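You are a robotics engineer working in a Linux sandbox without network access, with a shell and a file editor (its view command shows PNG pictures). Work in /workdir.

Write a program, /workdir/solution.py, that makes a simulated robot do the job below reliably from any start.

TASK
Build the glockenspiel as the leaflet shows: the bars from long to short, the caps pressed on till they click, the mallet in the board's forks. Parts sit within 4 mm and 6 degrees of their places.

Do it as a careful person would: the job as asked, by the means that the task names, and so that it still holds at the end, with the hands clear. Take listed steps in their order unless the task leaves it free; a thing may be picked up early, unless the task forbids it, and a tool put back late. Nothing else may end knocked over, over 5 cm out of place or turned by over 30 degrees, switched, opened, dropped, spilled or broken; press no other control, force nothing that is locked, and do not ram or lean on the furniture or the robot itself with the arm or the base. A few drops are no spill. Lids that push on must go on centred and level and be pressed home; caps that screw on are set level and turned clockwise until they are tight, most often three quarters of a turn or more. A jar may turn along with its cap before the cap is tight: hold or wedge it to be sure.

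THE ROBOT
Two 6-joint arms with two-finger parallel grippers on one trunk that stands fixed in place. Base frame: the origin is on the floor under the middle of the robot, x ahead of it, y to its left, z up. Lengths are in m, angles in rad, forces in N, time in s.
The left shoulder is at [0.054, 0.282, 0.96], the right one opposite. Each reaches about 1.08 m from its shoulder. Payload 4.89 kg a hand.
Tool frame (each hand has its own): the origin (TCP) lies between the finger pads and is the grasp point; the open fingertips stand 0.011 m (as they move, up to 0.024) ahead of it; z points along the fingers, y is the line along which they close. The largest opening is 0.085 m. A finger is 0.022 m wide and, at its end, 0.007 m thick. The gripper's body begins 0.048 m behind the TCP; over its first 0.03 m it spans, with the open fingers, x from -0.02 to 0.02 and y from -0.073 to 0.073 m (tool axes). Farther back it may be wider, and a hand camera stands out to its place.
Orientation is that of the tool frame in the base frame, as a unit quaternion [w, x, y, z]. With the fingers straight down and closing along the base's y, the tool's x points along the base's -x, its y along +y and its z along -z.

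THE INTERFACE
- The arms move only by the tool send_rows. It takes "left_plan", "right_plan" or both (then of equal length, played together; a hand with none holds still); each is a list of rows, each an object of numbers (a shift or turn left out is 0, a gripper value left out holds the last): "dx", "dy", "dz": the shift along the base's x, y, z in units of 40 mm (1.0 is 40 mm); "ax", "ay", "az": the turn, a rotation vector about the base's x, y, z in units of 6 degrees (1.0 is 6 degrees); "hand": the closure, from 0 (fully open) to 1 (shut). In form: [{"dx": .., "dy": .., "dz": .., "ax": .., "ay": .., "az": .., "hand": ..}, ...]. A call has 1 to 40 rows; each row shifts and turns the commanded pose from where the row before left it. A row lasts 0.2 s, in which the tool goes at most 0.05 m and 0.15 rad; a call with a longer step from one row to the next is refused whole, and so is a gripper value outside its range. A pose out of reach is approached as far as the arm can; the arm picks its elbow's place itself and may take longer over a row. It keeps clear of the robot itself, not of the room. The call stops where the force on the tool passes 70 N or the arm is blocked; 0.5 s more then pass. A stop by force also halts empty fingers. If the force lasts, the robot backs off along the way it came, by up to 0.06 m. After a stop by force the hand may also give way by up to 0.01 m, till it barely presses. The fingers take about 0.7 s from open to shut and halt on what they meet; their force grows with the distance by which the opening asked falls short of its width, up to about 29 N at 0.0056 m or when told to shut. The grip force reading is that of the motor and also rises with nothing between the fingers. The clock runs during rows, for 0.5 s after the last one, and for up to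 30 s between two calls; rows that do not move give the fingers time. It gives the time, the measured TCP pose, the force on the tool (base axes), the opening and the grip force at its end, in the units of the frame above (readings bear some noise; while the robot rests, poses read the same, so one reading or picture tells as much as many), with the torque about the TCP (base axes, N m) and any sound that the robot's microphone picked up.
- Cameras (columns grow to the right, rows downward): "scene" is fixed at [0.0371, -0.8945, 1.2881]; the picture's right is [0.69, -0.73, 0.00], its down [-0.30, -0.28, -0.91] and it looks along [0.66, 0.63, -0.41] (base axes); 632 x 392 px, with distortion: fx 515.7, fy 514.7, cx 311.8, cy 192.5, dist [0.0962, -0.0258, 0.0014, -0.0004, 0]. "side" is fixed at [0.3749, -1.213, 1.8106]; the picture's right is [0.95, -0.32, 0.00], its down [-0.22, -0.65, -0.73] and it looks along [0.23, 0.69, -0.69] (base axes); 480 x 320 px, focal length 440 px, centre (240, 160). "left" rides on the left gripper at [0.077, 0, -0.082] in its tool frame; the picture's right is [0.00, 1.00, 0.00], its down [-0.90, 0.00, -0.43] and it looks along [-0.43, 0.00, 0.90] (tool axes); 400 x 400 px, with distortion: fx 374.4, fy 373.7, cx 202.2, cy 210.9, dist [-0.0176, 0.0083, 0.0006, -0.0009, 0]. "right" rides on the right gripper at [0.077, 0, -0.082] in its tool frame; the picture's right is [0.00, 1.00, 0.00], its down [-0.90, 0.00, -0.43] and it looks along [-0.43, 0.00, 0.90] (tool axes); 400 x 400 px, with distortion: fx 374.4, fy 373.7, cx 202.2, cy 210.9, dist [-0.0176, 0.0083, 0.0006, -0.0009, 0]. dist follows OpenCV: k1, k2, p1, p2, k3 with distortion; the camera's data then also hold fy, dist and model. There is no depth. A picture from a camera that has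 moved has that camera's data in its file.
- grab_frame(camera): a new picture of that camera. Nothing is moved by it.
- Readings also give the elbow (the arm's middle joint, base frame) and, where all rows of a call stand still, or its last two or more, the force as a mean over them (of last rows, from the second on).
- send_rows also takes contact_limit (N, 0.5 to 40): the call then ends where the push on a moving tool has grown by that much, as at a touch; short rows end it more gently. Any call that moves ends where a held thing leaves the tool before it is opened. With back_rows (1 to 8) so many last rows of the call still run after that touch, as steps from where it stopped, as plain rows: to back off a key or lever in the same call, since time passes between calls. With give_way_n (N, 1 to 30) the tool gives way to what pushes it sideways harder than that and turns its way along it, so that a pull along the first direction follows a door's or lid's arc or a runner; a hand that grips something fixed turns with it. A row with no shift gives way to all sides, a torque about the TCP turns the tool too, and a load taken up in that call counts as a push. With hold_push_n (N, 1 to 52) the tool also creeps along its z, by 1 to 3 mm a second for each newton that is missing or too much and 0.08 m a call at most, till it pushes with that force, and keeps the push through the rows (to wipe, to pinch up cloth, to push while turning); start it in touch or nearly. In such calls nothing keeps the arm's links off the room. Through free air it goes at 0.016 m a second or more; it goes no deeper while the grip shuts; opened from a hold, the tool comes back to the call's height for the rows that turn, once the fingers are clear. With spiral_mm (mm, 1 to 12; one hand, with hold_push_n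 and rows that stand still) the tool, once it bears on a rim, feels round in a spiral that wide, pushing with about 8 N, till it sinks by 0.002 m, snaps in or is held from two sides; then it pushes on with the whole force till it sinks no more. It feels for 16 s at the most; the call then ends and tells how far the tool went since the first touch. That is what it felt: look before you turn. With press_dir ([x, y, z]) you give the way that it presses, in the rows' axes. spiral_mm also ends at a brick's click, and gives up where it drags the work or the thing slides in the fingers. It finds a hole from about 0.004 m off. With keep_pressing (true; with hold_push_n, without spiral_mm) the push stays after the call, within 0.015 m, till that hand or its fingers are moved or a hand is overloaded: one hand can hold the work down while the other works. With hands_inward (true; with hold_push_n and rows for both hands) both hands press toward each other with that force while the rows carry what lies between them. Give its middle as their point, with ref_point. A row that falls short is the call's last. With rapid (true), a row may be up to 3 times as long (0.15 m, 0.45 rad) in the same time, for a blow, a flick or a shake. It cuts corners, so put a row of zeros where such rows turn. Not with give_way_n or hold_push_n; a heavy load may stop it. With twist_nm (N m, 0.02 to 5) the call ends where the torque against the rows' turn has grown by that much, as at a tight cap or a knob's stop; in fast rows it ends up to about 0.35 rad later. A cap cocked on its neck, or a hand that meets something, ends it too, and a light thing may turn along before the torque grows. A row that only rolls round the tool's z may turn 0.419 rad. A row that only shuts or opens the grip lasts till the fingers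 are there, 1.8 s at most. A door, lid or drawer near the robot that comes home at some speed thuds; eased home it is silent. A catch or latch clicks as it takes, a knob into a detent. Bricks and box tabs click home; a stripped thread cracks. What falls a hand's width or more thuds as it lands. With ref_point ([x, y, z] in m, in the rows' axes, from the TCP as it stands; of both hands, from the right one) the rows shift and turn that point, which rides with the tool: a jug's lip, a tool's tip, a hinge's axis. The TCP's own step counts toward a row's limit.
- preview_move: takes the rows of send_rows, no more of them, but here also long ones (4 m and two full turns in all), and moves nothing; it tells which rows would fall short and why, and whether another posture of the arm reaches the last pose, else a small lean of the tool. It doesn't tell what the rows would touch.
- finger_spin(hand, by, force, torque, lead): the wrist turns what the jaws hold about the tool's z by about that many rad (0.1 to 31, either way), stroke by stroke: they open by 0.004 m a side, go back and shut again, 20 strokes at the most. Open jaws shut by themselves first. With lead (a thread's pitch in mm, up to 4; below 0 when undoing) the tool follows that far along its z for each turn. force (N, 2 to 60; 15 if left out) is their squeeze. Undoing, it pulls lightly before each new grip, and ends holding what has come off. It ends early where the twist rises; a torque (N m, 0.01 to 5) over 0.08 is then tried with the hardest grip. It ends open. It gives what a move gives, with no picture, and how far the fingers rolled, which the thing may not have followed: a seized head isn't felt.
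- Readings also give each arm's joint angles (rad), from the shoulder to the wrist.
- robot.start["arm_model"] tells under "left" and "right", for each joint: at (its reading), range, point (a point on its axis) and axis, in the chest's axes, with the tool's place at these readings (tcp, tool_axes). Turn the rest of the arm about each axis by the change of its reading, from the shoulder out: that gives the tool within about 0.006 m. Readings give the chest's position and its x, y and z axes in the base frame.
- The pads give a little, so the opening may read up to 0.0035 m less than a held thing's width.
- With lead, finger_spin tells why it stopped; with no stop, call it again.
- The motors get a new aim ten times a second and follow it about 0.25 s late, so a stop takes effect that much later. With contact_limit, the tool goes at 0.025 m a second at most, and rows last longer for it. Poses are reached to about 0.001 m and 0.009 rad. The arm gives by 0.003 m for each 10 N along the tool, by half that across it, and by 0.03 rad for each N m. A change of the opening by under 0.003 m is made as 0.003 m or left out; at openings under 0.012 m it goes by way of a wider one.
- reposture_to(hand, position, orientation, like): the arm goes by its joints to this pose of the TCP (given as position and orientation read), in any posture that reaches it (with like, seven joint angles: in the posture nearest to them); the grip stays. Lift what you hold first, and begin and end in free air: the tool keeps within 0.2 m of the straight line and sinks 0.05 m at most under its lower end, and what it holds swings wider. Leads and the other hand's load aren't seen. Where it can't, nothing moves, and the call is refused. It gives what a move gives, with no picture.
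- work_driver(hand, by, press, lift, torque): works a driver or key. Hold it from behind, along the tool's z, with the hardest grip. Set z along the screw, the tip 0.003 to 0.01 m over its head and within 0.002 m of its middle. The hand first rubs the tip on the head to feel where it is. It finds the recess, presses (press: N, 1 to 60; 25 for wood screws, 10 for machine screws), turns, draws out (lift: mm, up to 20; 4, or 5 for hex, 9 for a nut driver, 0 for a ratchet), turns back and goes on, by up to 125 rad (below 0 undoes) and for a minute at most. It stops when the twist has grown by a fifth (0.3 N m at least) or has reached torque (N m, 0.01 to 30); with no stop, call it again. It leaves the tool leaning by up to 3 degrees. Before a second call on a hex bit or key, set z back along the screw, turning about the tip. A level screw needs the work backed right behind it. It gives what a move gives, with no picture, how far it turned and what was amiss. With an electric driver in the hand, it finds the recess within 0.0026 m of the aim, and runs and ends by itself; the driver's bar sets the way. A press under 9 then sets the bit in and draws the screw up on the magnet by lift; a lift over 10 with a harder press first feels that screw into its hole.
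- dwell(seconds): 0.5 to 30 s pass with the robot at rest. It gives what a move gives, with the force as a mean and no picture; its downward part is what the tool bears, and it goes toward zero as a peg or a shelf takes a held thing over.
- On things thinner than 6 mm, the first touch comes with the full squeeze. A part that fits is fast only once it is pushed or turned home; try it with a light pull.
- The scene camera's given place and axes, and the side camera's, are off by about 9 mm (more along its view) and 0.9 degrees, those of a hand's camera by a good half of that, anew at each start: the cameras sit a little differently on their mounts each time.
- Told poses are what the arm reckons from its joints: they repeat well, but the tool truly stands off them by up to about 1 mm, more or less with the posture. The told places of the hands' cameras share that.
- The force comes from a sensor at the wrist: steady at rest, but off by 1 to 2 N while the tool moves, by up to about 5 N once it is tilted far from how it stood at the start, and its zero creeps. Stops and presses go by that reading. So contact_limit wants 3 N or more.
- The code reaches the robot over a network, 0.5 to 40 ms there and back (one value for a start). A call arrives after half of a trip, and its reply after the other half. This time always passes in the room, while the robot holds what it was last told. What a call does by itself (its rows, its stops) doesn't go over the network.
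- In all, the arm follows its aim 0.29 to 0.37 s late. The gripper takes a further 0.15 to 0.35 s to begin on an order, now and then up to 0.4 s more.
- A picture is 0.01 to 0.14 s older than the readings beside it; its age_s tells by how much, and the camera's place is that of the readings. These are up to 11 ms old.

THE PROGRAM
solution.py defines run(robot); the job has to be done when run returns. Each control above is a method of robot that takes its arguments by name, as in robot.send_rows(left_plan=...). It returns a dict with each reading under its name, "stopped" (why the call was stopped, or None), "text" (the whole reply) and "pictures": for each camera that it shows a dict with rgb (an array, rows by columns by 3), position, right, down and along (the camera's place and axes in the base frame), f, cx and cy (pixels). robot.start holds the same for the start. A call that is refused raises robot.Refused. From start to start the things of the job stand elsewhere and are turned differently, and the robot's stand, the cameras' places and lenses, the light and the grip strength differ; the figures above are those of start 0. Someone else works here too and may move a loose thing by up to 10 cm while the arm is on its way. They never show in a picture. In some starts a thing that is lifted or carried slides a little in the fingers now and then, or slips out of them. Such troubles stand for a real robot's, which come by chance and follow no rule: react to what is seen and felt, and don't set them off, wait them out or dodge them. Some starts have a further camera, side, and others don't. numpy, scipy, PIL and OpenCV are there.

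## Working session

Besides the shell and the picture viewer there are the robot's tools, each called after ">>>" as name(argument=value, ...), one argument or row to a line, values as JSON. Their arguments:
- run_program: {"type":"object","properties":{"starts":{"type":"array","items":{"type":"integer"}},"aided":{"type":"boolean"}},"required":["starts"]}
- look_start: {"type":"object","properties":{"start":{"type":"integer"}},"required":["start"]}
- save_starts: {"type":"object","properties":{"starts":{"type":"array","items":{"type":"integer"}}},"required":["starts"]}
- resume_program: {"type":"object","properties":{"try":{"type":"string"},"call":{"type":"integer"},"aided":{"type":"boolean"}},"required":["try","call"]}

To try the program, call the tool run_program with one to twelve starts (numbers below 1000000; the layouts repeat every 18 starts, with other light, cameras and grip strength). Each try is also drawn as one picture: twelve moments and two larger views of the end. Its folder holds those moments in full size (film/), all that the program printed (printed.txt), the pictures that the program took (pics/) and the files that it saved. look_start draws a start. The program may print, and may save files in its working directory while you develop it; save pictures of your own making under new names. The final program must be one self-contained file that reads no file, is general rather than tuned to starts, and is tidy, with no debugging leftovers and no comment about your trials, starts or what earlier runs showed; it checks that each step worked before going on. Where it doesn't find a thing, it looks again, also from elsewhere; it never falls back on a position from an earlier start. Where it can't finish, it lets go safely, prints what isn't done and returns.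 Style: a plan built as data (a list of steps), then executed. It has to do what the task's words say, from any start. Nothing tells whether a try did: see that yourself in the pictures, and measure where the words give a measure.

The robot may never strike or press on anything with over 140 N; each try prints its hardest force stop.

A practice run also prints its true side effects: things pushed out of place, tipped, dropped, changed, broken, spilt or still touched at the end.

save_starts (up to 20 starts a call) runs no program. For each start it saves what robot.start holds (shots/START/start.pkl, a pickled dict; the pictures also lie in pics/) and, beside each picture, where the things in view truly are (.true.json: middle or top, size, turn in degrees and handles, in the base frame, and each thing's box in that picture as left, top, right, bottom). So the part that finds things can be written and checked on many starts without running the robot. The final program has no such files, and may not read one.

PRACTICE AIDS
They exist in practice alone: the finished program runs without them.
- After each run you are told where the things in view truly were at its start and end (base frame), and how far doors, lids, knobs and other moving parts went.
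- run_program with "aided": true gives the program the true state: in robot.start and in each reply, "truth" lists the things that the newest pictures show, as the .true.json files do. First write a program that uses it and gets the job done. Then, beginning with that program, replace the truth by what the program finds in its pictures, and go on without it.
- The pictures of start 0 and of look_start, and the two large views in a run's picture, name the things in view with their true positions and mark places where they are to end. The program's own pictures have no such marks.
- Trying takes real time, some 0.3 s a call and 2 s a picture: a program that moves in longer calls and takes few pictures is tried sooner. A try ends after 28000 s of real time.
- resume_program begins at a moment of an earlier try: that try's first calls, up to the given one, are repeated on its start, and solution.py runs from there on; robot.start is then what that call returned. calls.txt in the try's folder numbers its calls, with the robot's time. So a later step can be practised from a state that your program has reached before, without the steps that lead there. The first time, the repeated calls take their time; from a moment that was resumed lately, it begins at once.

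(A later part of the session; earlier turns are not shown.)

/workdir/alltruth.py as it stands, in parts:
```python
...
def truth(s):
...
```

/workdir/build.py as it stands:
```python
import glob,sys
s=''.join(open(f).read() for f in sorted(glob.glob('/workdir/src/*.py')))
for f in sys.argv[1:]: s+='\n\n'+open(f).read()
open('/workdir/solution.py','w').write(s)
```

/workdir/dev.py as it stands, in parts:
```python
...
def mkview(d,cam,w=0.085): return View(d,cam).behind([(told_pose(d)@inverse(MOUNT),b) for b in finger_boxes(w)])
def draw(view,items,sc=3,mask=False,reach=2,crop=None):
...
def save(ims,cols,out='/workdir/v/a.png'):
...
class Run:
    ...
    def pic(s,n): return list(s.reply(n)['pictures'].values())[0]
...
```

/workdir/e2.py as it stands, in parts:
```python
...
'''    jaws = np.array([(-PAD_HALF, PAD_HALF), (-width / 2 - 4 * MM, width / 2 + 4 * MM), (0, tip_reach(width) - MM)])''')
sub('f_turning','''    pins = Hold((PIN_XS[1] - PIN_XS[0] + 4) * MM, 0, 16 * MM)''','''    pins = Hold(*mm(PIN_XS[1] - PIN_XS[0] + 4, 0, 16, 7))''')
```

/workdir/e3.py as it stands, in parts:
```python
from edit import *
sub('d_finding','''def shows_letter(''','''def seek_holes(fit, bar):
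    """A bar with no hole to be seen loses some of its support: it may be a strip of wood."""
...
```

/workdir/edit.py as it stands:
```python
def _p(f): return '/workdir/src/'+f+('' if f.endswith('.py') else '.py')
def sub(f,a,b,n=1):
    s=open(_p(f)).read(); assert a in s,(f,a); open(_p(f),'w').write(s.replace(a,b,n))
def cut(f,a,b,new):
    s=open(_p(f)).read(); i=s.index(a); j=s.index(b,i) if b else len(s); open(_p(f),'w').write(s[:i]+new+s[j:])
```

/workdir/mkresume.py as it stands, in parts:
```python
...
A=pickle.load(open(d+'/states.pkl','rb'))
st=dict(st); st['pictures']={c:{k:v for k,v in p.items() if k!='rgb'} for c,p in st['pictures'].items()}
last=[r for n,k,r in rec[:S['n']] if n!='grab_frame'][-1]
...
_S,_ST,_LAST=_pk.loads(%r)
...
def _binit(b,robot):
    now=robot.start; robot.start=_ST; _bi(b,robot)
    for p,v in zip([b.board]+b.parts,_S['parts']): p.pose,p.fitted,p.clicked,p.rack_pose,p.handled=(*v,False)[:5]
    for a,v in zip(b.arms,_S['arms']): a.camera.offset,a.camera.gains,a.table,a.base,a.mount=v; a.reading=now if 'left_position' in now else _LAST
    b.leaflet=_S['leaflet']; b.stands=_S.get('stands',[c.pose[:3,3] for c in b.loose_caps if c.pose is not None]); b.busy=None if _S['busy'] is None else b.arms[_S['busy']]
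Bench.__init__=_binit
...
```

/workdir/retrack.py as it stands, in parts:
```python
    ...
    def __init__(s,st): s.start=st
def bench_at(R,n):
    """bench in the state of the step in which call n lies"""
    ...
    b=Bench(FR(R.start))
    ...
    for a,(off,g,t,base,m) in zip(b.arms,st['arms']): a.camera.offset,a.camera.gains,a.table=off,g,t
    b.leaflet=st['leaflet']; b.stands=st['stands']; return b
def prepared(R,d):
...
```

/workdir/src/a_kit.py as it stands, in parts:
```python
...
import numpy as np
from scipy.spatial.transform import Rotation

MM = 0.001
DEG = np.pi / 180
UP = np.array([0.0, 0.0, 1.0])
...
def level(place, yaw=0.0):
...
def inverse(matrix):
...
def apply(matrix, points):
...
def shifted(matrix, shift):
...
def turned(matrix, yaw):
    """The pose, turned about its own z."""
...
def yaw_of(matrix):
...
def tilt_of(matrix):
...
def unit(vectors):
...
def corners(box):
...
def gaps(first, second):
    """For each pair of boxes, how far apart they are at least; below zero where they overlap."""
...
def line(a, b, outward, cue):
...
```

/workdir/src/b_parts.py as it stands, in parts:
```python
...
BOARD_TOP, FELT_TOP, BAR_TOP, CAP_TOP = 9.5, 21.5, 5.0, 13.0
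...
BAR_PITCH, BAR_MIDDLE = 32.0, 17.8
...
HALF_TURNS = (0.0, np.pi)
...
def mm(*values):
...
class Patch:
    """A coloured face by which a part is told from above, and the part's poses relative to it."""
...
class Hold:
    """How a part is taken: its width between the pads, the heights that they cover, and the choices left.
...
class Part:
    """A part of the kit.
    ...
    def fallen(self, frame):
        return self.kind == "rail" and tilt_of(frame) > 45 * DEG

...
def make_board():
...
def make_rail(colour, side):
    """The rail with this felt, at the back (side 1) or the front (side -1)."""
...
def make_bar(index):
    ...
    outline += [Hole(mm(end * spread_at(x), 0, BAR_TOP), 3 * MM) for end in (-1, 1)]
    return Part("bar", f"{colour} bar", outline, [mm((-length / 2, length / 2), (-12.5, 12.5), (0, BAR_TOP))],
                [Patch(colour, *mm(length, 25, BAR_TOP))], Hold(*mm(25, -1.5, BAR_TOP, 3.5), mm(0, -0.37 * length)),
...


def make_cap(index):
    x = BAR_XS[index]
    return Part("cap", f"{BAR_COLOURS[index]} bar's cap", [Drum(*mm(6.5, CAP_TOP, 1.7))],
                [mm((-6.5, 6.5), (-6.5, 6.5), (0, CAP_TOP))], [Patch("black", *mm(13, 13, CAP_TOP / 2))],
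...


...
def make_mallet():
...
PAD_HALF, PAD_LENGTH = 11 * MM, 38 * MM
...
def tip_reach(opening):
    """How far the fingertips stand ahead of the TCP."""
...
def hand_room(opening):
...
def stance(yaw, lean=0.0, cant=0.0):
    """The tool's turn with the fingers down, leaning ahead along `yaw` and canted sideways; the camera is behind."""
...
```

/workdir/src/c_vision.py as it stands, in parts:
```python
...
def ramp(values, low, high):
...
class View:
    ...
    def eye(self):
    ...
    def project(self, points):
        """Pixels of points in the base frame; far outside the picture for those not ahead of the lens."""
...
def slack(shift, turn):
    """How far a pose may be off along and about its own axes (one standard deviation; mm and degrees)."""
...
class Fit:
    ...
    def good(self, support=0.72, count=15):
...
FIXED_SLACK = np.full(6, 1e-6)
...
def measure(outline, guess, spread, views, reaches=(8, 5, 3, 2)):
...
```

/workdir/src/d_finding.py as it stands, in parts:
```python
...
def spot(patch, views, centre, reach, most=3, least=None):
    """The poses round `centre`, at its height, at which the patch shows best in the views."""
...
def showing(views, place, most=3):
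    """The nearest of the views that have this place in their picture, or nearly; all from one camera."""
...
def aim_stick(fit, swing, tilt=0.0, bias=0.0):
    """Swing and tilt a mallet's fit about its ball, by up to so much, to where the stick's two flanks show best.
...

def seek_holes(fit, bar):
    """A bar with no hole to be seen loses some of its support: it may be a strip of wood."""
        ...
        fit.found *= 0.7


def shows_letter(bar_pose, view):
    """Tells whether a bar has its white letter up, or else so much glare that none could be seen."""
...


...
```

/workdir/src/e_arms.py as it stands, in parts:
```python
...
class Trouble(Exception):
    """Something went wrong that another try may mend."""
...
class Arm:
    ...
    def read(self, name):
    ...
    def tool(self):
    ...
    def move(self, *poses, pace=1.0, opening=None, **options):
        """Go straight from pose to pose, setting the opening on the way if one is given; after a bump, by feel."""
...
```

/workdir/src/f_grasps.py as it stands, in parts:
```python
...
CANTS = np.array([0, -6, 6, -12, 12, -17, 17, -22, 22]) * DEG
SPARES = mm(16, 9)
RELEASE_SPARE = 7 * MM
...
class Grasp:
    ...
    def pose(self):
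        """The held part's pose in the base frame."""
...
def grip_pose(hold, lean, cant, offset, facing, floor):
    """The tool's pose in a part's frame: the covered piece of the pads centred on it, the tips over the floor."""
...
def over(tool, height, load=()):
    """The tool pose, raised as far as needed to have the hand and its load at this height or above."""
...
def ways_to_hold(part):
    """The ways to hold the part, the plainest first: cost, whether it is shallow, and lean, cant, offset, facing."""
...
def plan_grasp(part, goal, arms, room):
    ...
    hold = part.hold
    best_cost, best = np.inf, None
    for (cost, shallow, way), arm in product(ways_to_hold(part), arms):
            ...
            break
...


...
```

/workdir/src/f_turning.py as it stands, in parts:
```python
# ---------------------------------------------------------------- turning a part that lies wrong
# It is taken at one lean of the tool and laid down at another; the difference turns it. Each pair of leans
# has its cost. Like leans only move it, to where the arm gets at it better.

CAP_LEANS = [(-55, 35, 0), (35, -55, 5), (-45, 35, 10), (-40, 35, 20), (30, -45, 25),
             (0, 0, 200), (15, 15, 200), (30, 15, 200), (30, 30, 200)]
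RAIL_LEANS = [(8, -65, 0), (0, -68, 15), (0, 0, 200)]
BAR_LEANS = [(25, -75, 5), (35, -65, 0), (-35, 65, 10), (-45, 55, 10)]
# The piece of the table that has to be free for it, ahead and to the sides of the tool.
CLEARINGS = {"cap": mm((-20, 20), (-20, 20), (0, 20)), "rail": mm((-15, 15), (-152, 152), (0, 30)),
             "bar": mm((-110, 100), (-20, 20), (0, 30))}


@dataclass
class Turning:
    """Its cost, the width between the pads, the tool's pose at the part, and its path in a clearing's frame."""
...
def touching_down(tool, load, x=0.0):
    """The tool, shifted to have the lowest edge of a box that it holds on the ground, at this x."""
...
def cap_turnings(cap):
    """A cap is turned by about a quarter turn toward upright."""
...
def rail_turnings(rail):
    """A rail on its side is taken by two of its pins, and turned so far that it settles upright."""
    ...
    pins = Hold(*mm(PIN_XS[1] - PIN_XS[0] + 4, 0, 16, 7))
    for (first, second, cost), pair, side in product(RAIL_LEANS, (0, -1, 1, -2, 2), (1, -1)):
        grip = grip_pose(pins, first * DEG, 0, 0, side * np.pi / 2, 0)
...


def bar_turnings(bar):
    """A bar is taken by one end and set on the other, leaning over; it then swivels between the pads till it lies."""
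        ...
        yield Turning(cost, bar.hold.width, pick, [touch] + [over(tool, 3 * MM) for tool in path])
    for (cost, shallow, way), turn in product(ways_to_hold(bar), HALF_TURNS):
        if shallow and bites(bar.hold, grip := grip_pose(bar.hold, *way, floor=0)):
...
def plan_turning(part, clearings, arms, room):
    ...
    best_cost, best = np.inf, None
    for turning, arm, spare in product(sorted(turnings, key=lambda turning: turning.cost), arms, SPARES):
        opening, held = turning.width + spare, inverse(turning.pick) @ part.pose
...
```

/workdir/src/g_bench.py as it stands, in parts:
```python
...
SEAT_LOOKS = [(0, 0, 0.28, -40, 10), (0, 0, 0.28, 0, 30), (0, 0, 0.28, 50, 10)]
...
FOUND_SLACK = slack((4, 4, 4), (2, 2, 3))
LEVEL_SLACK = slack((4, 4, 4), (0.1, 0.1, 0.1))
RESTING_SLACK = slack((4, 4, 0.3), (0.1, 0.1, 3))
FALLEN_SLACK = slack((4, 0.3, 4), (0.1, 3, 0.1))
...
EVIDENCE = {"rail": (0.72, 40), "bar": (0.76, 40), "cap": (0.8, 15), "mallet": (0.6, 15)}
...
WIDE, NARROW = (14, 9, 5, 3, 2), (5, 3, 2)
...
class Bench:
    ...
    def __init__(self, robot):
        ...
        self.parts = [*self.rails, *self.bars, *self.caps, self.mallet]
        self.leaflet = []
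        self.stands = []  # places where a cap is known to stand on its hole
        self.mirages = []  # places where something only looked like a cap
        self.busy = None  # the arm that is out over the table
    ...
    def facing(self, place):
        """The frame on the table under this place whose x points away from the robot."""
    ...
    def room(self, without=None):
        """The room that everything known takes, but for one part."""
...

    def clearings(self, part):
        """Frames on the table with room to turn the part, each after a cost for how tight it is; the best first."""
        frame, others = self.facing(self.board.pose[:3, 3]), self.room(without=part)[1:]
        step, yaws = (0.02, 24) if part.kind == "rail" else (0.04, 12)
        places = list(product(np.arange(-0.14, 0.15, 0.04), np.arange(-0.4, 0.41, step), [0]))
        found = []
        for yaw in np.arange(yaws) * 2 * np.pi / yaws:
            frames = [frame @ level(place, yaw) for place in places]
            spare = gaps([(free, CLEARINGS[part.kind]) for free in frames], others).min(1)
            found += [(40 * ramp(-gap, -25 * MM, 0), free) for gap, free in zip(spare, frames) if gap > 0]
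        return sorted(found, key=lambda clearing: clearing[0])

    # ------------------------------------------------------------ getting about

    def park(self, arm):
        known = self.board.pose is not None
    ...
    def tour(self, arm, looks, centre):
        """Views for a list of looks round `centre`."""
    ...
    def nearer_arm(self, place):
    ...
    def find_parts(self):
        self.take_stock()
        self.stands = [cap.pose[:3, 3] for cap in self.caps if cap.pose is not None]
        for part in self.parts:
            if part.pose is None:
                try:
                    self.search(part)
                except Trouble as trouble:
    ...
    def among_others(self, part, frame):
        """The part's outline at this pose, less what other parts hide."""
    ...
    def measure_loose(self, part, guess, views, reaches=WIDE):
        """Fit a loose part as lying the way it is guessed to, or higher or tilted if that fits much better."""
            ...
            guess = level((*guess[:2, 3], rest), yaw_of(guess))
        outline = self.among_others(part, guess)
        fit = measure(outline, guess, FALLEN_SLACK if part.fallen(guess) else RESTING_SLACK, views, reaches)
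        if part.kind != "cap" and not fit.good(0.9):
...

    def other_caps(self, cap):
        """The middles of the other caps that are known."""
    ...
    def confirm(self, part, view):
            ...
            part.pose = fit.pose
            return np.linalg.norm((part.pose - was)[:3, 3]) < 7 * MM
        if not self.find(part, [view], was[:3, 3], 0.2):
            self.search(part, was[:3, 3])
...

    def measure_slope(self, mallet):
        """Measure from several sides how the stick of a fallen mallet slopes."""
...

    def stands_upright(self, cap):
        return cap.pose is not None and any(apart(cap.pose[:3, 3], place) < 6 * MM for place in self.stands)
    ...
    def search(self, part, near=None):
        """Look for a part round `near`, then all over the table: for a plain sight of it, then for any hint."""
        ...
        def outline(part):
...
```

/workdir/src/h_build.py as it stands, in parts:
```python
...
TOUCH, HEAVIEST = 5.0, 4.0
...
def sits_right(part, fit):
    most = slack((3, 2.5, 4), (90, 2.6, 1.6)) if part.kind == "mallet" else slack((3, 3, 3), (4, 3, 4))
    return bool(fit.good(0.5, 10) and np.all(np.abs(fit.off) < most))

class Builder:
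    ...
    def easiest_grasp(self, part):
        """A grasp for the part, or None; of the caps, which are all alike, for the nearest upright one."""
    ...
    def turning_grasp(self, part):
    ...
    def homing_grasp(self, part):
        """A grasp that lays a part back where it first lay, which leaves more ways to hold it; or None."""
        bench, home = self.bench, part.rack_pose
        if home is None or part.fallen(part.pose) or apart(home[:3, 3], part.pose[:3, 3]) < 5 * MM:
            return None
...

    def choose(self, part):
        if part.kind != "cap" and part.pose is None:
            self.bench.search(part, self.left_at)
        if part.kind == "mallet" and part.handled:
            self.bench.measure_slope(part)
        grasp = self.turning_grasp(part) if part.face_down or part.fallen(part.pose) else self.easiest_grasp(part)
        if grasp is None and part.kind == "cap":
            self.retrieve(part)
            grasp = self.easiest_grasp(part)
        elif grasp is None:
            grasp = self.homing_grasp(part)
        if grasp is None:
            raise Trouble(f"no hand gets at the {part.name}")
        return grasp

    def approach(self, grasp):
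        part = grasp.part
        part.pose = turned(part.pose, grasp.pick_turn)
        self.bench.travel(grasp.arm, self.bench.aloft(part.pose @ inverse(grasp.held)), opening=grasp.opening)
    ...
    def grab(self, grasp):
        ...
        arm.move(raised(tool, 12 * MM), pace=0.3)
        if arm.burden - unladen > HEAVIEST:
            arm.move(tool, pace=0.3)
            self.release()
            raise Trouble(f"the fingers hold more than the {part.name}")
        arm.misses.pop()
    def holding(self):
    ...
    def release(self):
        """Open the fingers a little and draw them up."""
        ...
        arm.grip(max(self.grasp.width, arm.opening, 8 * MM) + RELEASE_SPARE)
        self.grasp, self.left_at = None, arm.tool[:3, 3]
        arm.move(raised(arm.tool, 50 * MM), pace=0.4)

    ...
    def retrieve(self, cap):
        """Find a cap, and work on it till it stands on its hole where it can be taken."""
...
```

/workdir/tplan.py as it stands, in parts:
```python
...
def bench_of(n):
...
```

```bash
cd /workdir && cat > t100.py <<'E'
from retrack import *
def crop(v,place,half=75,sc=3):
    p=v.project(np.array(place)); im=np.pad(v.picture['rgb'],((200,200),(200,200),(0,0)))
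    x,y=np.clip(p.astype(int),-100,500)+200
    return cv2.resize(im[y-half:y+half,x-half:x+half],None,fx=sc,fy=sc,interpolation=cv2.INTER_CUBIC)
def near_views(R,b,lo,hi,place,most=8):
    vs=[]
    for c in R.png:
        if lo<=c<=hi:
            side=list(R.rec[c-1][2]['pictures'])[0]
            if side=='scene': continue
            v=mkview(R.pic(c),b.arms[side=='right'].camera); v.n=c
            if np.all(np.abs(v.project(np.array(place))-v.middle)<170): vs.append(v)
    vs.sort(key=lambda v:np.linalg.norm(v.eye-place)); return vs[:most]
if __name__=='__main__':
    ims=[]
    for name,lo,hi,place in (('044_start202',208,255,(.755,.074,.728)),('044_start202',262,372,(.645,-.485,.73)),('044_start207',276,320,None)):
        R=Run(name); b=bench_at(R,lo)
        if place is None:
            T=[t for n,k,r in R.rec[lo:hi] for t in r.get('truth') or [] if 'orange' in t['name']]; print(T[-1]); place=T[-1]['centre']
        else:
            T=[t for n,k,r in R.rec[lo:hi] for t in r.get('truth') or [] if 'yellow' in t['name']]; print(T[0],T[-1])
        vs=near_views(R,b,lo,hi,place,4); print([v.n for v in vs])
        ims+=[crop(v,place,110,1.6) for v in vs]+[np.zeros((9,9,3),np.uint8)]*(4-len(vs))
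    save(ims,4)
E
python3 t100.py
```

```text
{'name': 'yellow bar', 'centre': [0.753, 0.074, 0.728], 'size': [0.025, 0.146, 0.005], 'yaw': 90.0, 'tilt': 153, 'foot_top_z': [0.72, 0.736]} {'name': 'yellow bar', 'centre': [0.753, 0.074, 0.728], 'size': [0.025, 0.146, 0.005], 'yaw': 90.0, 'tilt': 153, 'foot_top_z': [0.72, 0.736]}
[248, 252, 250, 254]
{'name': 'yellow bar', 'centre': [0.753, 0.074, 0.728], 'size': [0.025, 0.146, 0.005], 'yaw': 90.0, 'tilt': 153, 'foot_top_z': [0.72, 0.736]} {'name': 'yellow bar', 'centre': [0.753, 0.074, 0.728], 'size': [0.025, 0.146, 0.005], 'yaw': 90.0, 'tilt': 153, 'foot_top_z': [0.72, 0.736]}
[288, 324, 362, 326]
{'name': 'orange bar', 'centre': [0.962, 0.023, 0.758], 'size': [0.025, 0.153, 0.005], 'yaw': -176.0, 'tilt': 28, 'foot_top_z': [0.729, 0.788]}
[277, 279, 281, 283]
```

View /workdir/v/a.png

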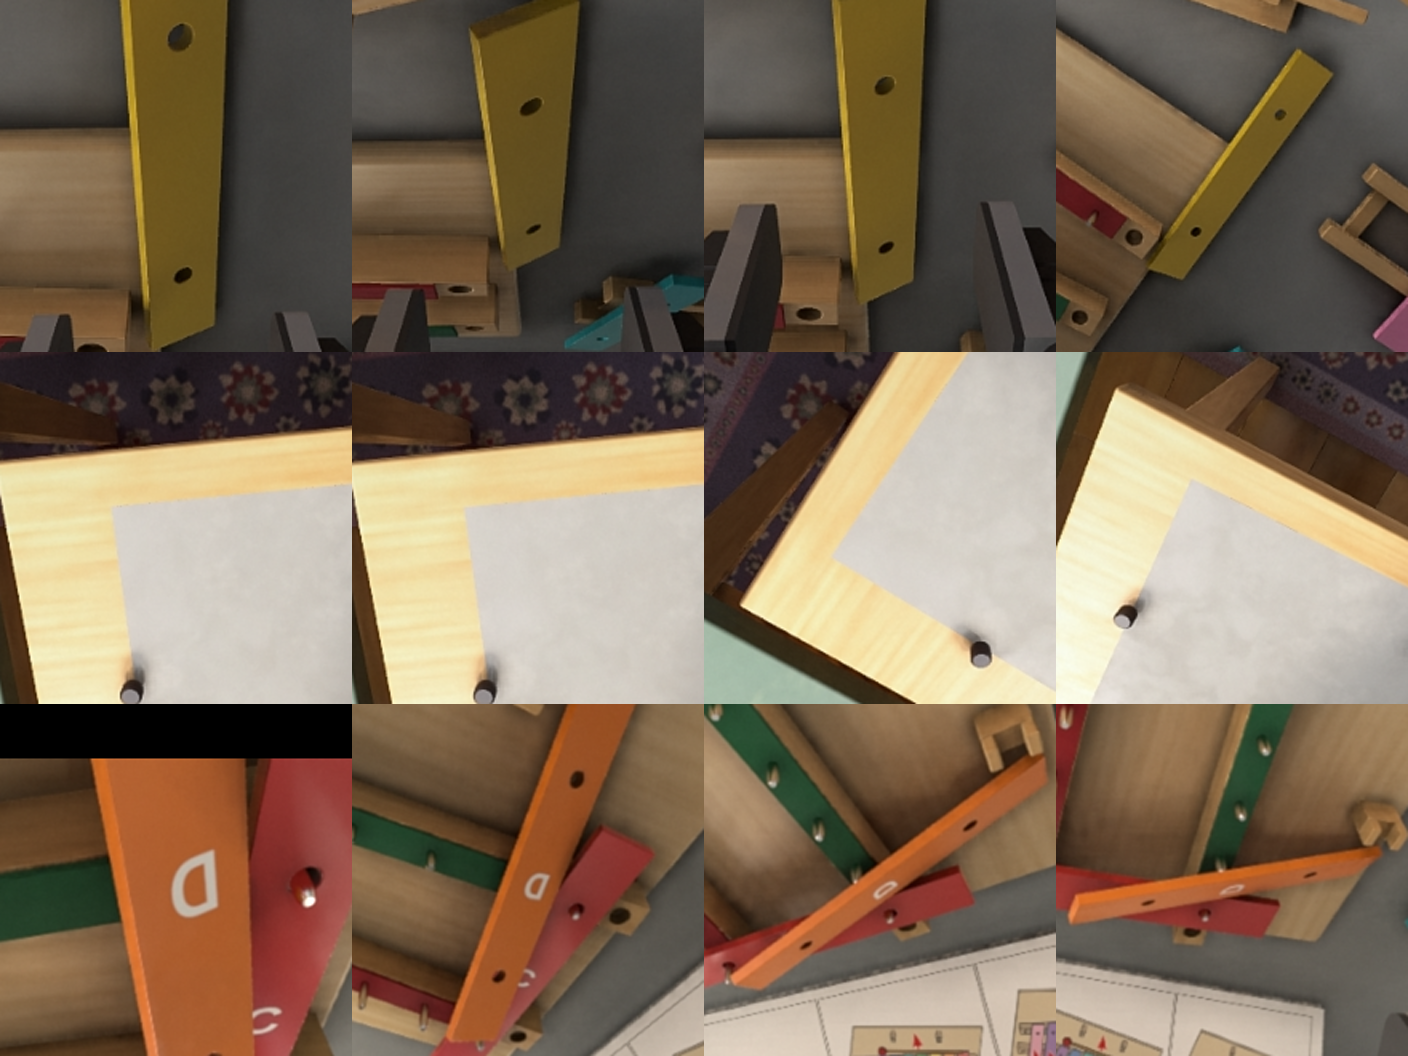

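```bash
cd /workdir && cat > t101.py <<'E'
from t100 import *
R=Run('044_start202'); b=bench_at(R,300)
T=[(i,t) for i,(n,k,r) in enumerate(R.rec) for t in r.get('truth') or [] if 'yellow' in t['name']]; print(T[-1])
place=T[-1][1]['centre']
vs=near_views(R,b,560,760,place,40); 
u=[]
for v in vs:
    if all(np.linalg.norm(v.eye-w.eye)>0.02 for w in u): u.append(v)
print([v.n for v in u]); save([crop(v,place,110,1.6) for v in u[:8]],4)
E
python3 t101.py
```

```text
(1323, {'name': 'yellow bar', 'centre': [0.645, -0.485, 0.732], 'size': [0.025, 0.146, 0.005], 'yaw': 55.0, 'tilt': 90, 'foot_top_z': [0.72, 0.745]})
[725, 691, 683, 619, 727, 729, 685, 687, 731, 689, 733, 589, 715, 665, 591, 717]
```

View /workdir/v/a.png

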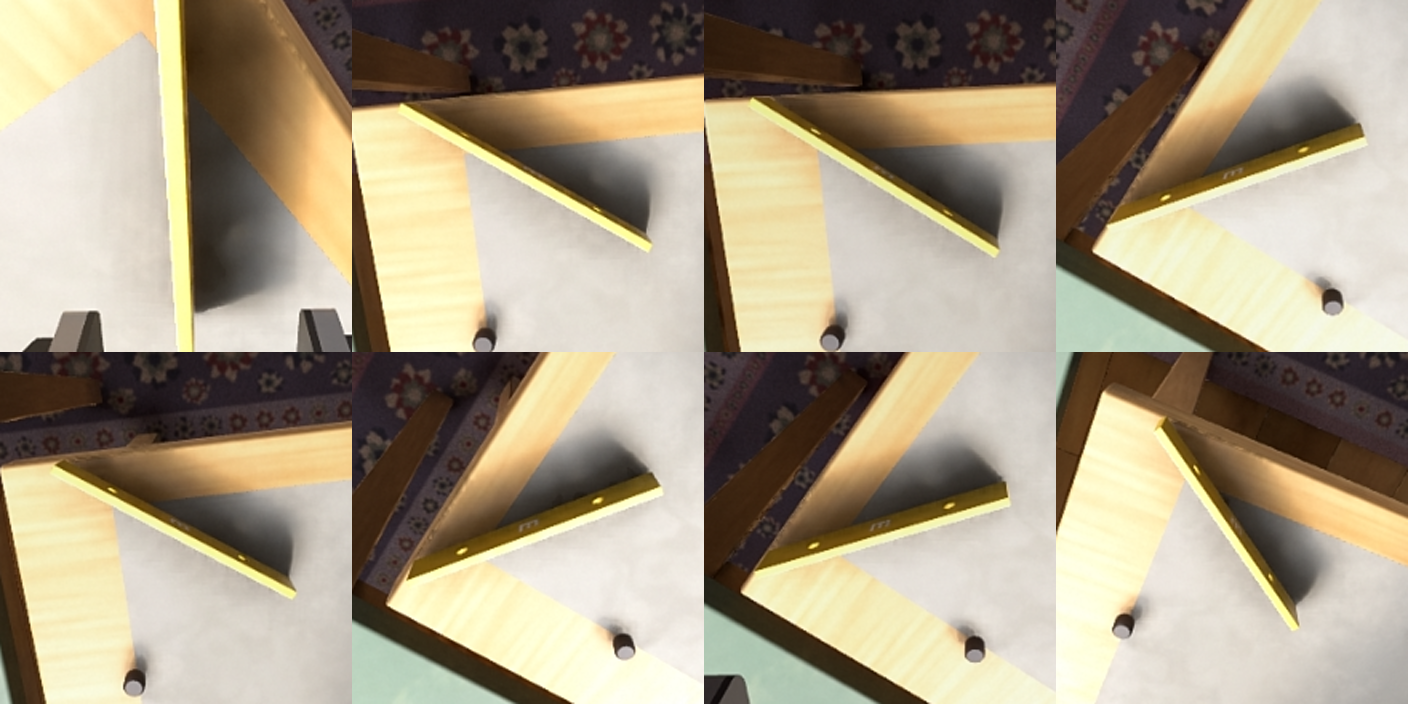

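```bash
cd /workdir; cat > t102.py <<'E'
from tplan import *
for n in range(18):
    b=bench_of(n); F=b.facing(b.board.pose[:3,3])
    P=np.vstack([apply(inverse(F),apply(f,corners(x))) for p in b.parts if p.pose is not None for f,x in p.room()])
    print(n,np.round(b.board.pose[:2,3],2),'bear %.0f'%np.degrees(yaw_of(F)),'ahead %.2f %.2f aside %.2f %.2f'%(P[:,0].min(),P[:,0].max(),P[:,1].min(),P[:,1].max()))
print([t['name'] for t in truth(0)])
E
python3 t102.py
```

```text
0 [ 0.83 -0.09] bear -6 ahead -0.23 0.19 aside -0.61 0.44
1 [0.8  0.02] bear 1 ahead -0.22 0.19 aside -0.40 0.44
2 [ 0.83 -0.08] bear -6 ahead -0.23 0.24 aside -0.40 0.41
3 [0.88 0.01] bear 1 ahead -0.25 0.14 aside -0.38 0.43
4 [ 0.86 -0.09] bear -6 ahead -0.24 0.29 aside -0.35 0.41
5 [ 0.79 -0.1 ] bear -7 ahead -0.25 0.20 aside -0.39 0.45
6 [0.79 0.06] bear 4 ahead -0.23 0.19 aside -0.51 0.42
7 [ 0.79 -0.  ] bear -0 ahead -0.22 0.17 aside -0.35 0.43
8 [0.84 0.06] bear 4 ahead -0.22 0.18 aside -0.46 0.41
9 [ 0.88 -0.02] bear -1 ahead -0.26 0.17 aside -0.48 0.40
10 [ 0.8  -0.11] bear -8 ahead -0.26 0.15 aside -0.33 0.45
11 [0.81 0.02] bear 1 ahead -0.21 0.17 aside -0.43 0.39
12 [ 0.81 -0.05] bear -3 ahead -0.25 0.14 aside -0.41 0.40
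13 [0.79 0.07] bear 5 ahead -0.21 0.19 aside -0.40 0.40
14 [ 0.89 -0.04] bear -3 ahead -0.22 0.23 aside -0.43 0.46
15 [ 0.88 -0.1 ] bear -6 ahead -0.27 0.14 aside -0.40 0.44
16 [ 0.78 -0.08] bear -6 ahead -0.23 0.24 aside -0.36 0.48
17 [0.66 0.47] bear 35 ahead -0.27 0.20 aside -0.48 0.43
['glockenspiel board', 'red felted rail', 'green felted rail', 'red bar', 'orange bar', 'yellow bar', 'green bar', 'teal bar', 'blue bar', 'purple bar', 'pink bar', 'mallet', 'pin cap', 'pin cap', 'pin cap', 'pin cap']
```

```bash
cd /workdir && cat > t103.py <<'E'
from t100 import *
import time
@dataclass
class Block:
    box: np.ndarray
    cue: str
    def edges(self, eye):
        faces = [(axis, end) for axis in range(3) for end in (0, 1)]
        for seen, unseen in product(faces, repeat=2):
            normals = [np.eye(3)[axis] * (2 * end - 1) for axis, end in (seen, unseen)]
            ahead = [(eye[axis] - self.box[axis, end]) * (2 * end - 1) > 0 for axis, end in (seen, unseen)]
            if seen[0] != unseen[0] and ahead == [True, False]:
                ends = self.box.copy() + (MM, -MM)
                for axis, end in (seen, unseen):
                    ends[axis] = self.box[axis, end]
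                yield line(*ends.T, unit(sum(normals)), self.cue)
def tries(b,part,vs,centre,reach,ol,sl,reaches,rolls):
    out=[]
    G=[(rest,g) for rest in part.rests for g in spot(part.patches[0],vs,np.r_[centre[:2],b.table+rest],reach,1,0.1)]
    for rest,g in G:
        near=showing(vs,g[:3,3]); 
        if not near: continue
        row=[]
        for r in rolls:
            s=g@pose(turn=(r*DEG,0,0)); f=measure(ol,s,sl,near,reaches); row.append(f); 
        f=max(row,key=lambda f:f.support); out.append(f)
        print('   rest %.0f'%(rest*1000),fmt(g),[v.n for v in near],' '.join('%.2f'%x.support for x in row),'->',fmt(f.pose),f.count)
    return max(out,key=lambda f:f.support)
CASES=[('044_start202',2,(208,247),(.753,.074,.728)),('044_start202',2,(682,690),(.645,-.485,.732)),('044_start207',1,(278,284),(.962,.023,.758)),('044_start207',1,(285,312),(.962,.023,.758))]
if __name__=='__main__':
  ims=[]
  for name,i,(lo,hi),place in CASES:
    R=Run(name); b=bench_at(R,lo); part=b.bars[i]; vs=near_views(R,b,lo,hi,place,12); print(name,place,[v.n for v in vs])
    for nm,ol in (('slab',part.outline),('block',[Block(part.boxes[0],part.patches[0].colour)])):
        t=time.process_time(); print(' ',nm); f=tries(b,part,vs,np.array(place),0.2,ol,slack((10,10,15),(20,15,6)),(24,*WIDE),(-60,-30,0,30,60)); print('   %.1fs'%(time.process_time()-t))
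    ims+=[draw(v,[(f.outline,f.pose)],1,reach=0) for v in f.views]+[np.zeros((9,9,3),np.uint8)]*(3-len(f.views))
  save(ims,3)
E
python3 t103.py
```

```text
044_start202 (0.753, 0.074, 0.728) [235, 241, 243, 237, 239, 223, 233, 245]
  slab
   rest 12 (751.0 72.0 729.4 | yaw 0.00 tilt 0.00) [241, 235, 239] 1.00 1.00 1.00 1.00 0.99 -> (752.6 71.6 722.6 | yaw 0.26 tilt 28.39) 372
   rest 0 (754.0 73.5 717.4 | yaw 0.00 tilt 0.00) [241, 235, 239] 1.00 1.00 1.00 1.00 0.99 -> (752.7 71.6 722.4 | yaw 0.26 tilt 27.78) 372
   rest 31 (745.0 72.0 748.4 | yaw 0.00 tilt 0.00) [241, 235, 239] 1.00 1.00 1.00 1.00 0.99 -> (752.6 71.5 722.5 | yaw 0.26 tilt 27.37) 372
   rest 42 (743.5 72.0 759.4 | yaw 4.00 tilt 0.00) [241, 235, 239] 1.00 1.00 1.00 1.00 0.99 -> (752.6 71.5 722.7 | yaw 0.27 tilt 28.01) 372
   2.1s
  block
   rest 12 (751.0 72.0 729.4 | yaw 0.00 tilt 0.00) [241, 235, 239] 1.00 1.00 1.00 1.00 1.00 -> (752.9 71.6 721.7 | yaw 0.29 tilt 27.00) 516
   rest 0 (754.0 73.5 717.4 | yaw 0.00 tilt 0.00) [241, 235, 239] 1.00 1.00 1.00 1.00 1.00 -> (753.0 71.6 721.7 | yaw 0.29 tilt 26.99) 516
   rest 31 (745.0 72.0 748.4 | yaw 0.00 tilt 0.00) [241, 235, 239] 1.00 1.00 1.00 1.00 1.00 -> (752.9 71.6 721.8 | yaw 0.29 tilt 27.19) 516
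   rest 42 (743.5 72.0 759.4 | yaw 4.00 tilt 0.00) [241, 235, 239] 1.00 1.00 1.00 1.00 1.00 -> (752.9 71.6 721.9 | yaw 0.29 tilt 27.21) 516
   2.1s
044_start202 (0.645, -0.485, 0.732) [683, 685, 687, 689]
  slab
   rest 12 (641.5 -484.0 729.4 | yaw 56.00 tilt 0.00) [683, 687, 689] 0.58 0.59 0.86 0.86 0.62 -> (638.0 -480.5 744.2 | yaw 55.24 tilt 46.43) 299
   rest 0 (616.0 -398.5 717.4 | yaw 88.00 tilt 0.00) [689, 685, 683] 0.54 0.35 0.36 0.62 0.68 -> (625.0 -388.6 671.4 | yaw 90.62 tilt 59.04) 247
   rest 31 (626.5 -512.5 748.4 | yaw 68.00 tilt 0.00) [687, 683, 689] 0.59 0.50 0.50 0.63 0.53 -> (617.1 -508.6 753.4 | yaw 53.63 tilt 53.40) 323
   rest 42 (628.0 -509.5 759.4 | yaw 64.00 tilt 0.00) [687, 683, 689] 0.56 0.49 0.60 0.63 0.52 -> (618.1 -506.8 754.7 | yaw 53.41 tilt 53.79) 329
   2.0s
  block
   rest 12 (641.5 -484.0 729.4 | yaw 56.00 tilt 0.00) [683, 687, 689] 0.97 0.93 0.61 0.83 0.83 -> (650.9 -487.8 726.3 | yaw 55.24 tilt 100.80) 491
   rest 0 (616.0 -398.5 717.4 | yaw 88.00 tilt 0.00) [689, 685, 683] 0.59 0.59 0.58 0.58 0.52 -> (615.4 -394.9 719.2 | yaw 89.86 tilt 3.04) 304
   rest 31 (626.5 -512.5 748.4 | yaw 68.00 tilt 0.00) [687, 683, 689] 0.67 0.73 0.36 0.77 0.75 -> (628.7 -511.7 725.3 | yaw 55.13 tilt 76.54) 370
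   rest 42 (628.0 -509.5 759.4 | yaw 64.00 tilt 0.00) [687, 683, 689] 0.86 0.67 0.68 0.54 0.64 -> (639.2 -504.6 726.4 | yaw 55.15 tilt 100.88) 412
   2.0s
044_start207 (0.962, 0.023, 0.758) [279, 281, 283]
  slab
   rest 12 (982.5 27.0 731.9 | yaw 120.00 tilt 0.00) [279, 281, 283] 0.62 0.41 0.53 0.55 0.40 -> (969.6 21.2 747.2 | yaw 107.54 tilt 16.45) 323
   rest 0 (993.0 28.5 719.9 | yaw 124.00 tilt 0.00) [279, 281, 283] 0.61 0.59 0.35 0.50 0.44 -> (970.2 21.3 746.6 | yaw 108.28 tilt 16.07) 313
   rest 31 (964.5 25.5 750.9 | yaw 112.00 tilt 0.00) [279, 281, 283] 0.99 0.99 0.99 0.55 0.52 -> (962.6 21.7 755.9 | yaw 101.24 tilt 28.45) 699
   rest 42 (958.5 25.5 761.9 | yaw 108.00 tilt 0.00) [279, 281, 283] 0.99 0.39 0.99 0.53 0.44 -> (962.7 21.7 755.9 | yaw 101.25 tilt 28.46) 699
   2.1s
  block
   rest 12 (982.5 27.0 731.9 | yaw 120.00 tilt 0.00) [279, 281, 283] 0.67 0.99 0.99 0.99 0.69 -> (962.7 21.7 755.8 | yaw 101.19 tilt 28.85) 528
   rest 0 (993.0 28.5 719.9 | yaw 124.00 tilt 0.00) [279, 281, 283] 0.60 0.99 0.99 0.99 0.69 -> (962.7 21.7 755.8 | yaw 101.19 tilt 28.85) 528
   rest 31 (964.5 25.5 750.9 | yaw 112.00 tilt 0.00) [279, 281, 283] 0.66 0.99 0.99 0.99 0.59 -> (962.7 21.7 755.9 | yaw 101.18 tilt 28.85) 528
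   rest 42 (958.5 25.5 761.9 | yaw 108.00 tilt 0.00) [279, 281, 283] 0.67 0.99 0.99 0.99 0.65 -> (962.7 21.7 755.8 | yaw 101.18 tilt 28.86) 528
   2.0s
044_start207 (0.962, 0.023, 0.758) [311, 301, 303, 288]
  slab
   rest 12 (975.0 24.0 731.9 | yaw 112.00 tilt 0.00) [311, 301, 303] 1.00 1.00 0.62 0.22 0.26 -> (962.4 21.6 756.8 | yaw 101.22 tilt 27.94) 339
   rest 0 (981.0 27.0 719.9 | yaw 112.00 tilt 0.00) [311, 301, 303] 1.00 1.00 1.00 0.27 0.53 -> (962.4 21.6 756.8 | yaw 101.22 tilt 27.92) 339
   rest 31 (964.5 21.0 750.9 | yaw 112.00 tilt 0.00) [311, 301, 303] 1.00 1.00 1.00 0.28 0.59 -> (962.5 21.6 756.7 | yaw 101.32 tilt 28.02) 339
   rest 42 (960.0 16.5 761.9 | yaw 112.00 tilt 0.00) [311, 301, 303] 0.81 1.00 0.43 0.47 0.38 -> (962.5 21.6 756.7 | yaw 101.32 tilt 28.02) 339
   2.0s
  block
   rest 12 (975.0 24.0 731.9 | yaw 112.00 tilt 0.00) [311, 301, 303] 0.78 1.00 1.00 1.00 1.00 -> (962.7 21.6 756.7 | yaw 101.25 tilt 29.04) 482
   rest 0 (981.0 27.0 719.9 | yaw 112.00 tilt 0.00) [311, 301, 303] 0.77 1.00 1.00 1.00 1.00 -> (962.7 21.6 756.7 | yaw 101.26 tilt 29.03) 482
   rest 31 (964.5 21.0 750.9 | yaw 112.00 tilt 0.00) [311, 301, 303] 0.79 1.00 1.00 1.00 1.00 -> (962.7 21.6 756.8 | yaw 101.25 tilt 29.05) 482
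   rest 42 (960.0 16.5 761.9 | yaw 112.00 tilt 0.00) [311, 301, 303] 0.79 1.00 1.00 1.00 1.00 -> (962.7 21.6 756.8 | yaw 101.24 tilt 29.05) 482
   2.1s
```

```bash
cd /workdir && rm -rf src_bak_ctx9a && cp -r src src_bak_ctx9a && cat > e1.py <<'E'
from edit import *
sub('a_kit','from scipy.spatial.transform import Rotation','from scipy.spatial import ConvexHull\nfrom scipy.spatial.transform import Rotation')
sub('a_kit','''@dataclass
class Hole:''','''@dataclass
class Block:
    """The silhouette of a box from any side: the edges between a face that is seen and one that isn't."""
    box: np.ndarray
    cue: str

    def edges(self, eye):
        faces = [(axis, self.box[axis, end], np.eye(3)[axis] * (2 * end - 1)) for axis in range(3) for end in (0, 1)]
        seen = [(eye - place) @ outward > 0 for _, place, outward in faces]
        for (first, first_seen), (second, second_seen) in product(zip(faces, seen), repeat=2):
            if first[0] != second[0] and first_seen and not second_seen:
                ends = self.box + (MM, -MM)
                ends[first[0]], ends[second[0]] = first[1], second[1]
                yield line(*ends.T, unit(first[2] + second[2]), self.cue)


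@dataclass
class Hole:''')
sub('b_parts','return self.kind == "rail" and tilt_of(frame) > 45 * DEG','return self.side_outline is not None and tilt_of(frame) > 45 * DEG')
cut('b_parts','    return Part("bar", f"{colour} bar"','\n\ndef make_cap','''    box = mm((-length / 2, length / 2), (-12.5, 12.5), (0, BAR_TOP))
    return Part("bar", f"{colour} bar", outline, [box], [Patch(colour, *mm(length, 25, BAR_TOP))],
                Hold(*mm(25, -1.5, BAR_TOP, 3.5), mm(0, -0.37 * length)),
                level(mm(x, BAR_MIDDLE, BOARD_TOP + FELT_TOP), np.pi / 2), mm(12, 0, BOARD_TOP + FELT_TOP, 42),
                [mm((x - 5, x + 5), (-45, 45), (-12, 0)) for x in (-20, 20)], [Block(box, colour)])
''')
cut('d_finding','def seek_holes','def shows_letter','''def aslant(bar, guess, views):
    """The pose that the views bear out best for a bar that may lean on something; either face counts as its top."""
    fits = [measure(bar.side_outline, guess @ pose(turn=(roll, 0, 0)), slack((10, 10, 15), (20, 15, 6)), views,
                    (24, 14, 9, 5, 3, 2)) for roll in np.array([-60, 0, 60]) * DEG]
    frame = max(fits, key=lambda fit: fit.support).pose
    return frame if frame[2, 2] > 0 else frame @ pose(BAR_TOP * MM * UP, (np.pi, 0, 0))


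def seek_holes(fit, bar):
    """A bar with no hole to be seen loses some of its support: it may be a strip of wood or felt."""
    if not measure(bar.outline[1:], fit.pose, FIXED_SLACK, fit.views, (2,)).good(0.4, 6):
        fit.found *= 0.85 if bar.fallen(fit.pose) else 0.7


''')
cut('g_bench','        outline = self.among_others(part, guess)\n','    def other_caps','''        spread = FALLEN_SLACK if part.fallen(guess) else RESTING_SLACK
        fit = measure(self.among_others(part, guess), guess, spread, views, reaches)
        if part.kind != "cap" and not fit.good(0.9):
            guess = aslant(part, guess, views) if part.kind == "bar" and part.handled else fit.pose
            spread = LEVEL_SLACK if part.kind == "mallet" else FOUND_SLACK
            free = measure(self.among_others(part, guess), guess, spread, views, reaches)
            foot = apply(free.pose, corners(part.boxes[0]))[:, 2].min() - self.table
            fit = free if free.support > fit.support + 0.1 and -4 * MM < foot < 60 * MM else fit
        return fit

''')
sub('g_bench','''            return np.linalg.norm((part.pose - was)[:3, 3]) < 7 * MM
''','''            return np.linalg.norm((part.pose - was)[:3, 3]) < 7 * MM and tilt_of(inverse(was) @ part.pose) < 8 * DEG
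''')
cut('g_bench','    def measure_slope','    def stands_upright','''    def measure_round(self, part):
        """Measure from several sides how a long part lies that has been in the hand."""
        middle = part.pose[:3, 3]
        fit = self.measure_loose(part, part.pose, self.tour(self.nearer_arm(middle), SEAT_LOOKS, middle))
        if fit.good(*EVIDENCE[part.kind]) and len(fit.views) > 1:
            if part.kind == "mallet":
                aim_stick(fit, 15 * DEG, 20 * DEG)
            part.pose = fit.pose

''')
# clearings stay on the ground that is known to be table
sub('g_bench','''        self.leaflet = []
        self.stands''','''        self.leaflet = []
        self.ground = None  # the lines round all that lay on the table at first: beyond them, it may end
        self.stands''')
cut('g_bench','    def clearings','    # ------------------------------------------------------------ getting about','''    def clearings(self, part):
        """Frames on the table with room to turn the part, each after a cost for how tight it is; the best first."""
        frame, others, box = self.facing(self.board.pose[:3, 3]), self.room(without=part)[1:], CLEARINGS[part.kind]
        step, yaws = (0.02, 24) if part.kind == "rail" else (0.04, 12)
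        places = list(product(np.arange(-0.18, 0.15, 0.04), np.arange(-0.4, 0.41, step), [0]))
        found = []
        for yaw in np.arange(yaws) * 2 * np.pi / yaws:
            frames = [frame @ level(place, yaw) for place in places]
            for gap, free in zip(gaps([(free, box) for free in frames], others).min(1), frames):
                beyond = np.max(apply(free, corners(box))[:, :2] @ self.ground[:, :2].T + self.ground[:, 2])
                if gap > 0 and beyond < 60 * MM:
                    found.append((40 * ramp(-gap, -25 * MM, 0) + 60 * ramp(beyond, 0, 60 * MM), free))
        return sorted(found, key=lambda clearing: clearing[0])

''')
sub('g_bench','''        self.stands = [cap.pose[:3, 3] for cap in self.caps if cap.pose is not None]
''','''        self.stands = [cap.pose[:3, 3] for cap in self.caps if cap.pose is not None]
        found = [part for part in [self.board] + self.parts if part.pose is not None]
        outmost = np.vstack([apply(part.pose, corners(part.boxes[0])) for part in found])
        self.ground = ConvexHull(outmost[:, :2]).equations
''')
# turnings
cut('f_turning','# It is taken at one lean','@dataclass','''# It is taken at one lean of the tool and laid down at another; the difference turns it. Each pair of leans
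# has its cost. Like leans, and the shiftings of long parts, only move it to where the arm gets at it better.

CAP_LEANS = [(-55, 35, 0), (35, -55, 5), (-45, 35, 10), (-40, 35, 20), (30, -45, 25),
             (0, 0, 200), (15, 15, 200), (30, 15, 200), (30, 30, 200)]
RAIL_LEANS = [(8, -65, 0), (0, -68, 15)]
BAR_LEANS = [(25, -75, 5), (35, -65, 0), (-35, 65, 10), (-45, 55, 10)]
# The piece of the table that has to be free for it.
CLEARINGS = {"cap": mm((-20, 20), (-20, 20), (0, 20)), "rail": mm((-152, 152), (-15, 15), (0, 30)),
             "bar": mm((-110, 100), (-20, 20), (0, 30)), "mallet": mm((-115, 115), (-20, 20), (0, 30))}


''')
cut('f_turning','    for (first, second, cost), pair, side in','def bar_turnings','''    for (first, second, cost), pair in product(RAIL_LEANS, (0, -1, 1, -2, 2)):
        grip = grip_pose(pins, first * DEG, 0, 0, np.pi / 2, 0)
        front = apply(grip, [(x, 0, tip_reach(pins.width)) for x in (-PAD_HALF, PAD_HALF)])[:, 1].max()
        pick = ground @ shifted(grip, (pair * BAR_PITCH * MM, -1.3 * MM - front, 0))
        drop = touching_down(stance(np.pi / 2, second * DEG), rail.room(inverse(pick) @ rail.pose)[0])
        yield Turning(cost + 15 * abs(pair), pins.width, pick, [over(drop, 1.5 * MM)])


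''')
cut('f_turning','    for (cost, shallow, way), turn in product(ways_to_hold(bar)','    best_cost, best = np.inf, None','''

def shiftings(part):
    """A long part is taken crosswise, anywhere along it, and laid down as nearly flat as the hand can."""
    box, along = part.boxes[0], part.pose[:3, 0]
    axis, across = pose(apply(part.pose, box.mean(1))), unit(np.cross(UP, along))
    axis[:3, :3] = np.c_[along, across, np.cross(along, across)]
    steps = np.ptp(box[0]) // (BAR_PITCH * MM)
    for turn, cant in product(HALF_TURNS, CANTS[[0, 3, 4, 7, 8]]):
        frame = turned(axis, turn) @ pose(turn=(cant, 0, 0))
        lie = inverse(frame) @ part.pose
        _, y, z = apply(lie, corners(box)).T
        pinched = min(z[y > y.max() - 3 * MM].max(), z[y < y.min() + 3 * MM].max(), 0.5 * MM)
        roll = np.arctan(lie[2, 1] / lie[1, 1])
        for bite, lean in product(mm(4.5, 1.7), np.array([0, 15, 30, -15]) * DEG):
            hold = Hold(np.ptp(y), pinched - bite, z.max(), pinched)
            cost = 210 - 5 * bite / MM + (abs(lean) + 2 * abs(cant)) / DEG + 80 * abs(np.sin(2 * roll))
            centred = grip_pose(hold, lean, 0, 0, 0, -np.inf)
            for offset in np.arange(-steps, steps + 1) * BAR_PITCH / 2 * MM:
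                grip = shifted(centred, (offset, 0, 0))
                load = part.room(inverse(grip) @ lie)
                if not load[1:] or gaps(hand_room(hold.width), load[1:]).min() > MM:
                    drop = pose(turn=(np.clip(-roll, -25 * DEG, 25 * DEG), 0, 0)) @ grip
                    drop = over(drop, 1.5 * MM, load + hand_room(hold.width + RELEASE_SPARE))
                    yield Turning(cost + 0.4 * abs(offset) / MM, hold.width, frame @ grip, [drop])


def turnings_of(part):
    if part.kind == "cap":
        yield from cap_turnings(part)
        return
    if part.face_down:
        yield from bar_turnings(part)
    if part.kind == "rail" and part.fallen(part.pose):
        yield from rail_turnings(part)
    yield from shiftings(part)


def plan_turning(part, clearings, arms, room):
    """The easiest grasp that turns the part in one of the clearings (cost and frame); None if there is none."""
    turnings = sorted(turnings_of(part), key=lambda turning: turning.cost)
''')
sub('f_turning','product(sorted(turnings, key=lambda turning: turning.cost), arms, SPARES)','product(turnings, arms, SPARES)')
# builder
sub('h_build','if home is None or part.fallen(part.pose) or apart','if home is None or apart')
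cut('h_build','    def choose','    def approach','''    def choose(self, part):
        """A grasp that seats the part if there is one, or else one that lays it down better."""
        if part.kind == "cap":
            if not (grasp := self.easiest_grasp(part)):
                self.retrieve(part)
                grasp = self.easiest_grasp(part)
        else:
            if part.pose is None:
                self.bench.search(part, self.left_at)
            if part.handled:
                self.bench.measure_round(part)
            lies_right = not part.face_down and tilt_of(part.pose) < 25 * DEG
            grasp = lies_right and (self.easiest_grasp(part) or self.homing_grasp(part)) or self.turning_grasp(part)
        if not grasp:
            raise Trouble(f"no hand gets at the {part.name}")
        return grasp

''')
sub('h_build','''        if arm.burden - unladen > HEAVIEST:
            arm.move(tool, pace=0.3)
            self.release()
            raise Trouble(f"the fingers hold more than the {part.name}")''','''        if arm.burden - unladen > HEAVIEST or not self.holding():
            arm.move(tool, pace=0.3, contact_limit=TOUCH)
            self.release()
            raise Trouble(f"the {part.name} didn't come up as it should")''')
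sub('h_build','self.grasp, self.left_at = None, arm.tool[:3, 3]\n        arm.move','self.grasp, self.left_at = None, self.grasp.pose[:3, 3]\n        arm.move')
sub('h_build','''    return bool(fit.good(0.5, 10) and np.all''','''    return bool(fit.good(0.65 if part.kind == "bar" else 0.5, 10) and np.all''')
E
python3 e1.py && python3 build.py && python3 -c "import solution" && awk 'length>120' src/*.py
python3 - <<'E'
import re
s=open('/workdir/retrack.py').read()
if 'ground' not in s:
    s=s.replace("b.leaflet=st['leaflet'];","b.ground=ground_of(S); b.leaflet=st['leaflet'];").replace("def bench_at","""def ground_of(S):
    st=S.get('fit the red rail') or list(S.values())[-1]; P=[make_board(),make_rail('red',1),make_rail('green',-1)]+[make_bar(i) for i in range(8)]+[make_cap(i) for i in range(8)]+[make_mallet()]
    pts=[apply(v[0],corners(p.boxes[0])) for p,v in zip(P,st['parts']) if v[0] is not None]
    return ConvexHull(np.vstack(pts)[:,:2]).equations if pts else None
def bench_at""")
    open('/workdir/retrack.py','w').write(s)
s=open('/workdir/mkresume.py').read()
if 'ground' not in s:
    s=s.replace("st=dict(st);","from retrack import ground_of\nS['ground']=ground_of(A)\nst=dict(st);").replace("b.leaflet=_S['leaflet'];","b.ground=_S['ground']; b.leaflet=_S['leaflet'];")
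    open('/workdir/mkresume.py','w').write(s)
E
for r in 209 214 225; do grep -n "NONE\|TROUBLE" runs/044_start$r*/log.txt | cut -c1-150 | tail -3; done
```

```text
1150:TROUBLE #233 no hand gets at the red rail
1323:turning NONE red rail (874.9 -40.4 737.9|y63.0 t91.3) 214 0.1s
1324:TROUBLE #266 no hand gets at the red rail
2409:plan mallet NONE (632.6 -54.6 728.8|y-103.6 t1.0)
2410:plan mallet NONE (632.6 -54.6 728.8|y-103.6 t1.0)
2411:TROUBLE #1157 no hand gets at the mallet
1808:plan green bar NONE (923.8 116.1 726.2|y132.5 t4.4)
1809:plan green bar NONE (923.8 116.1 726.2|y132.5 t4.4)
1810:TROUBLE #511 no hand gets at the green bar
```

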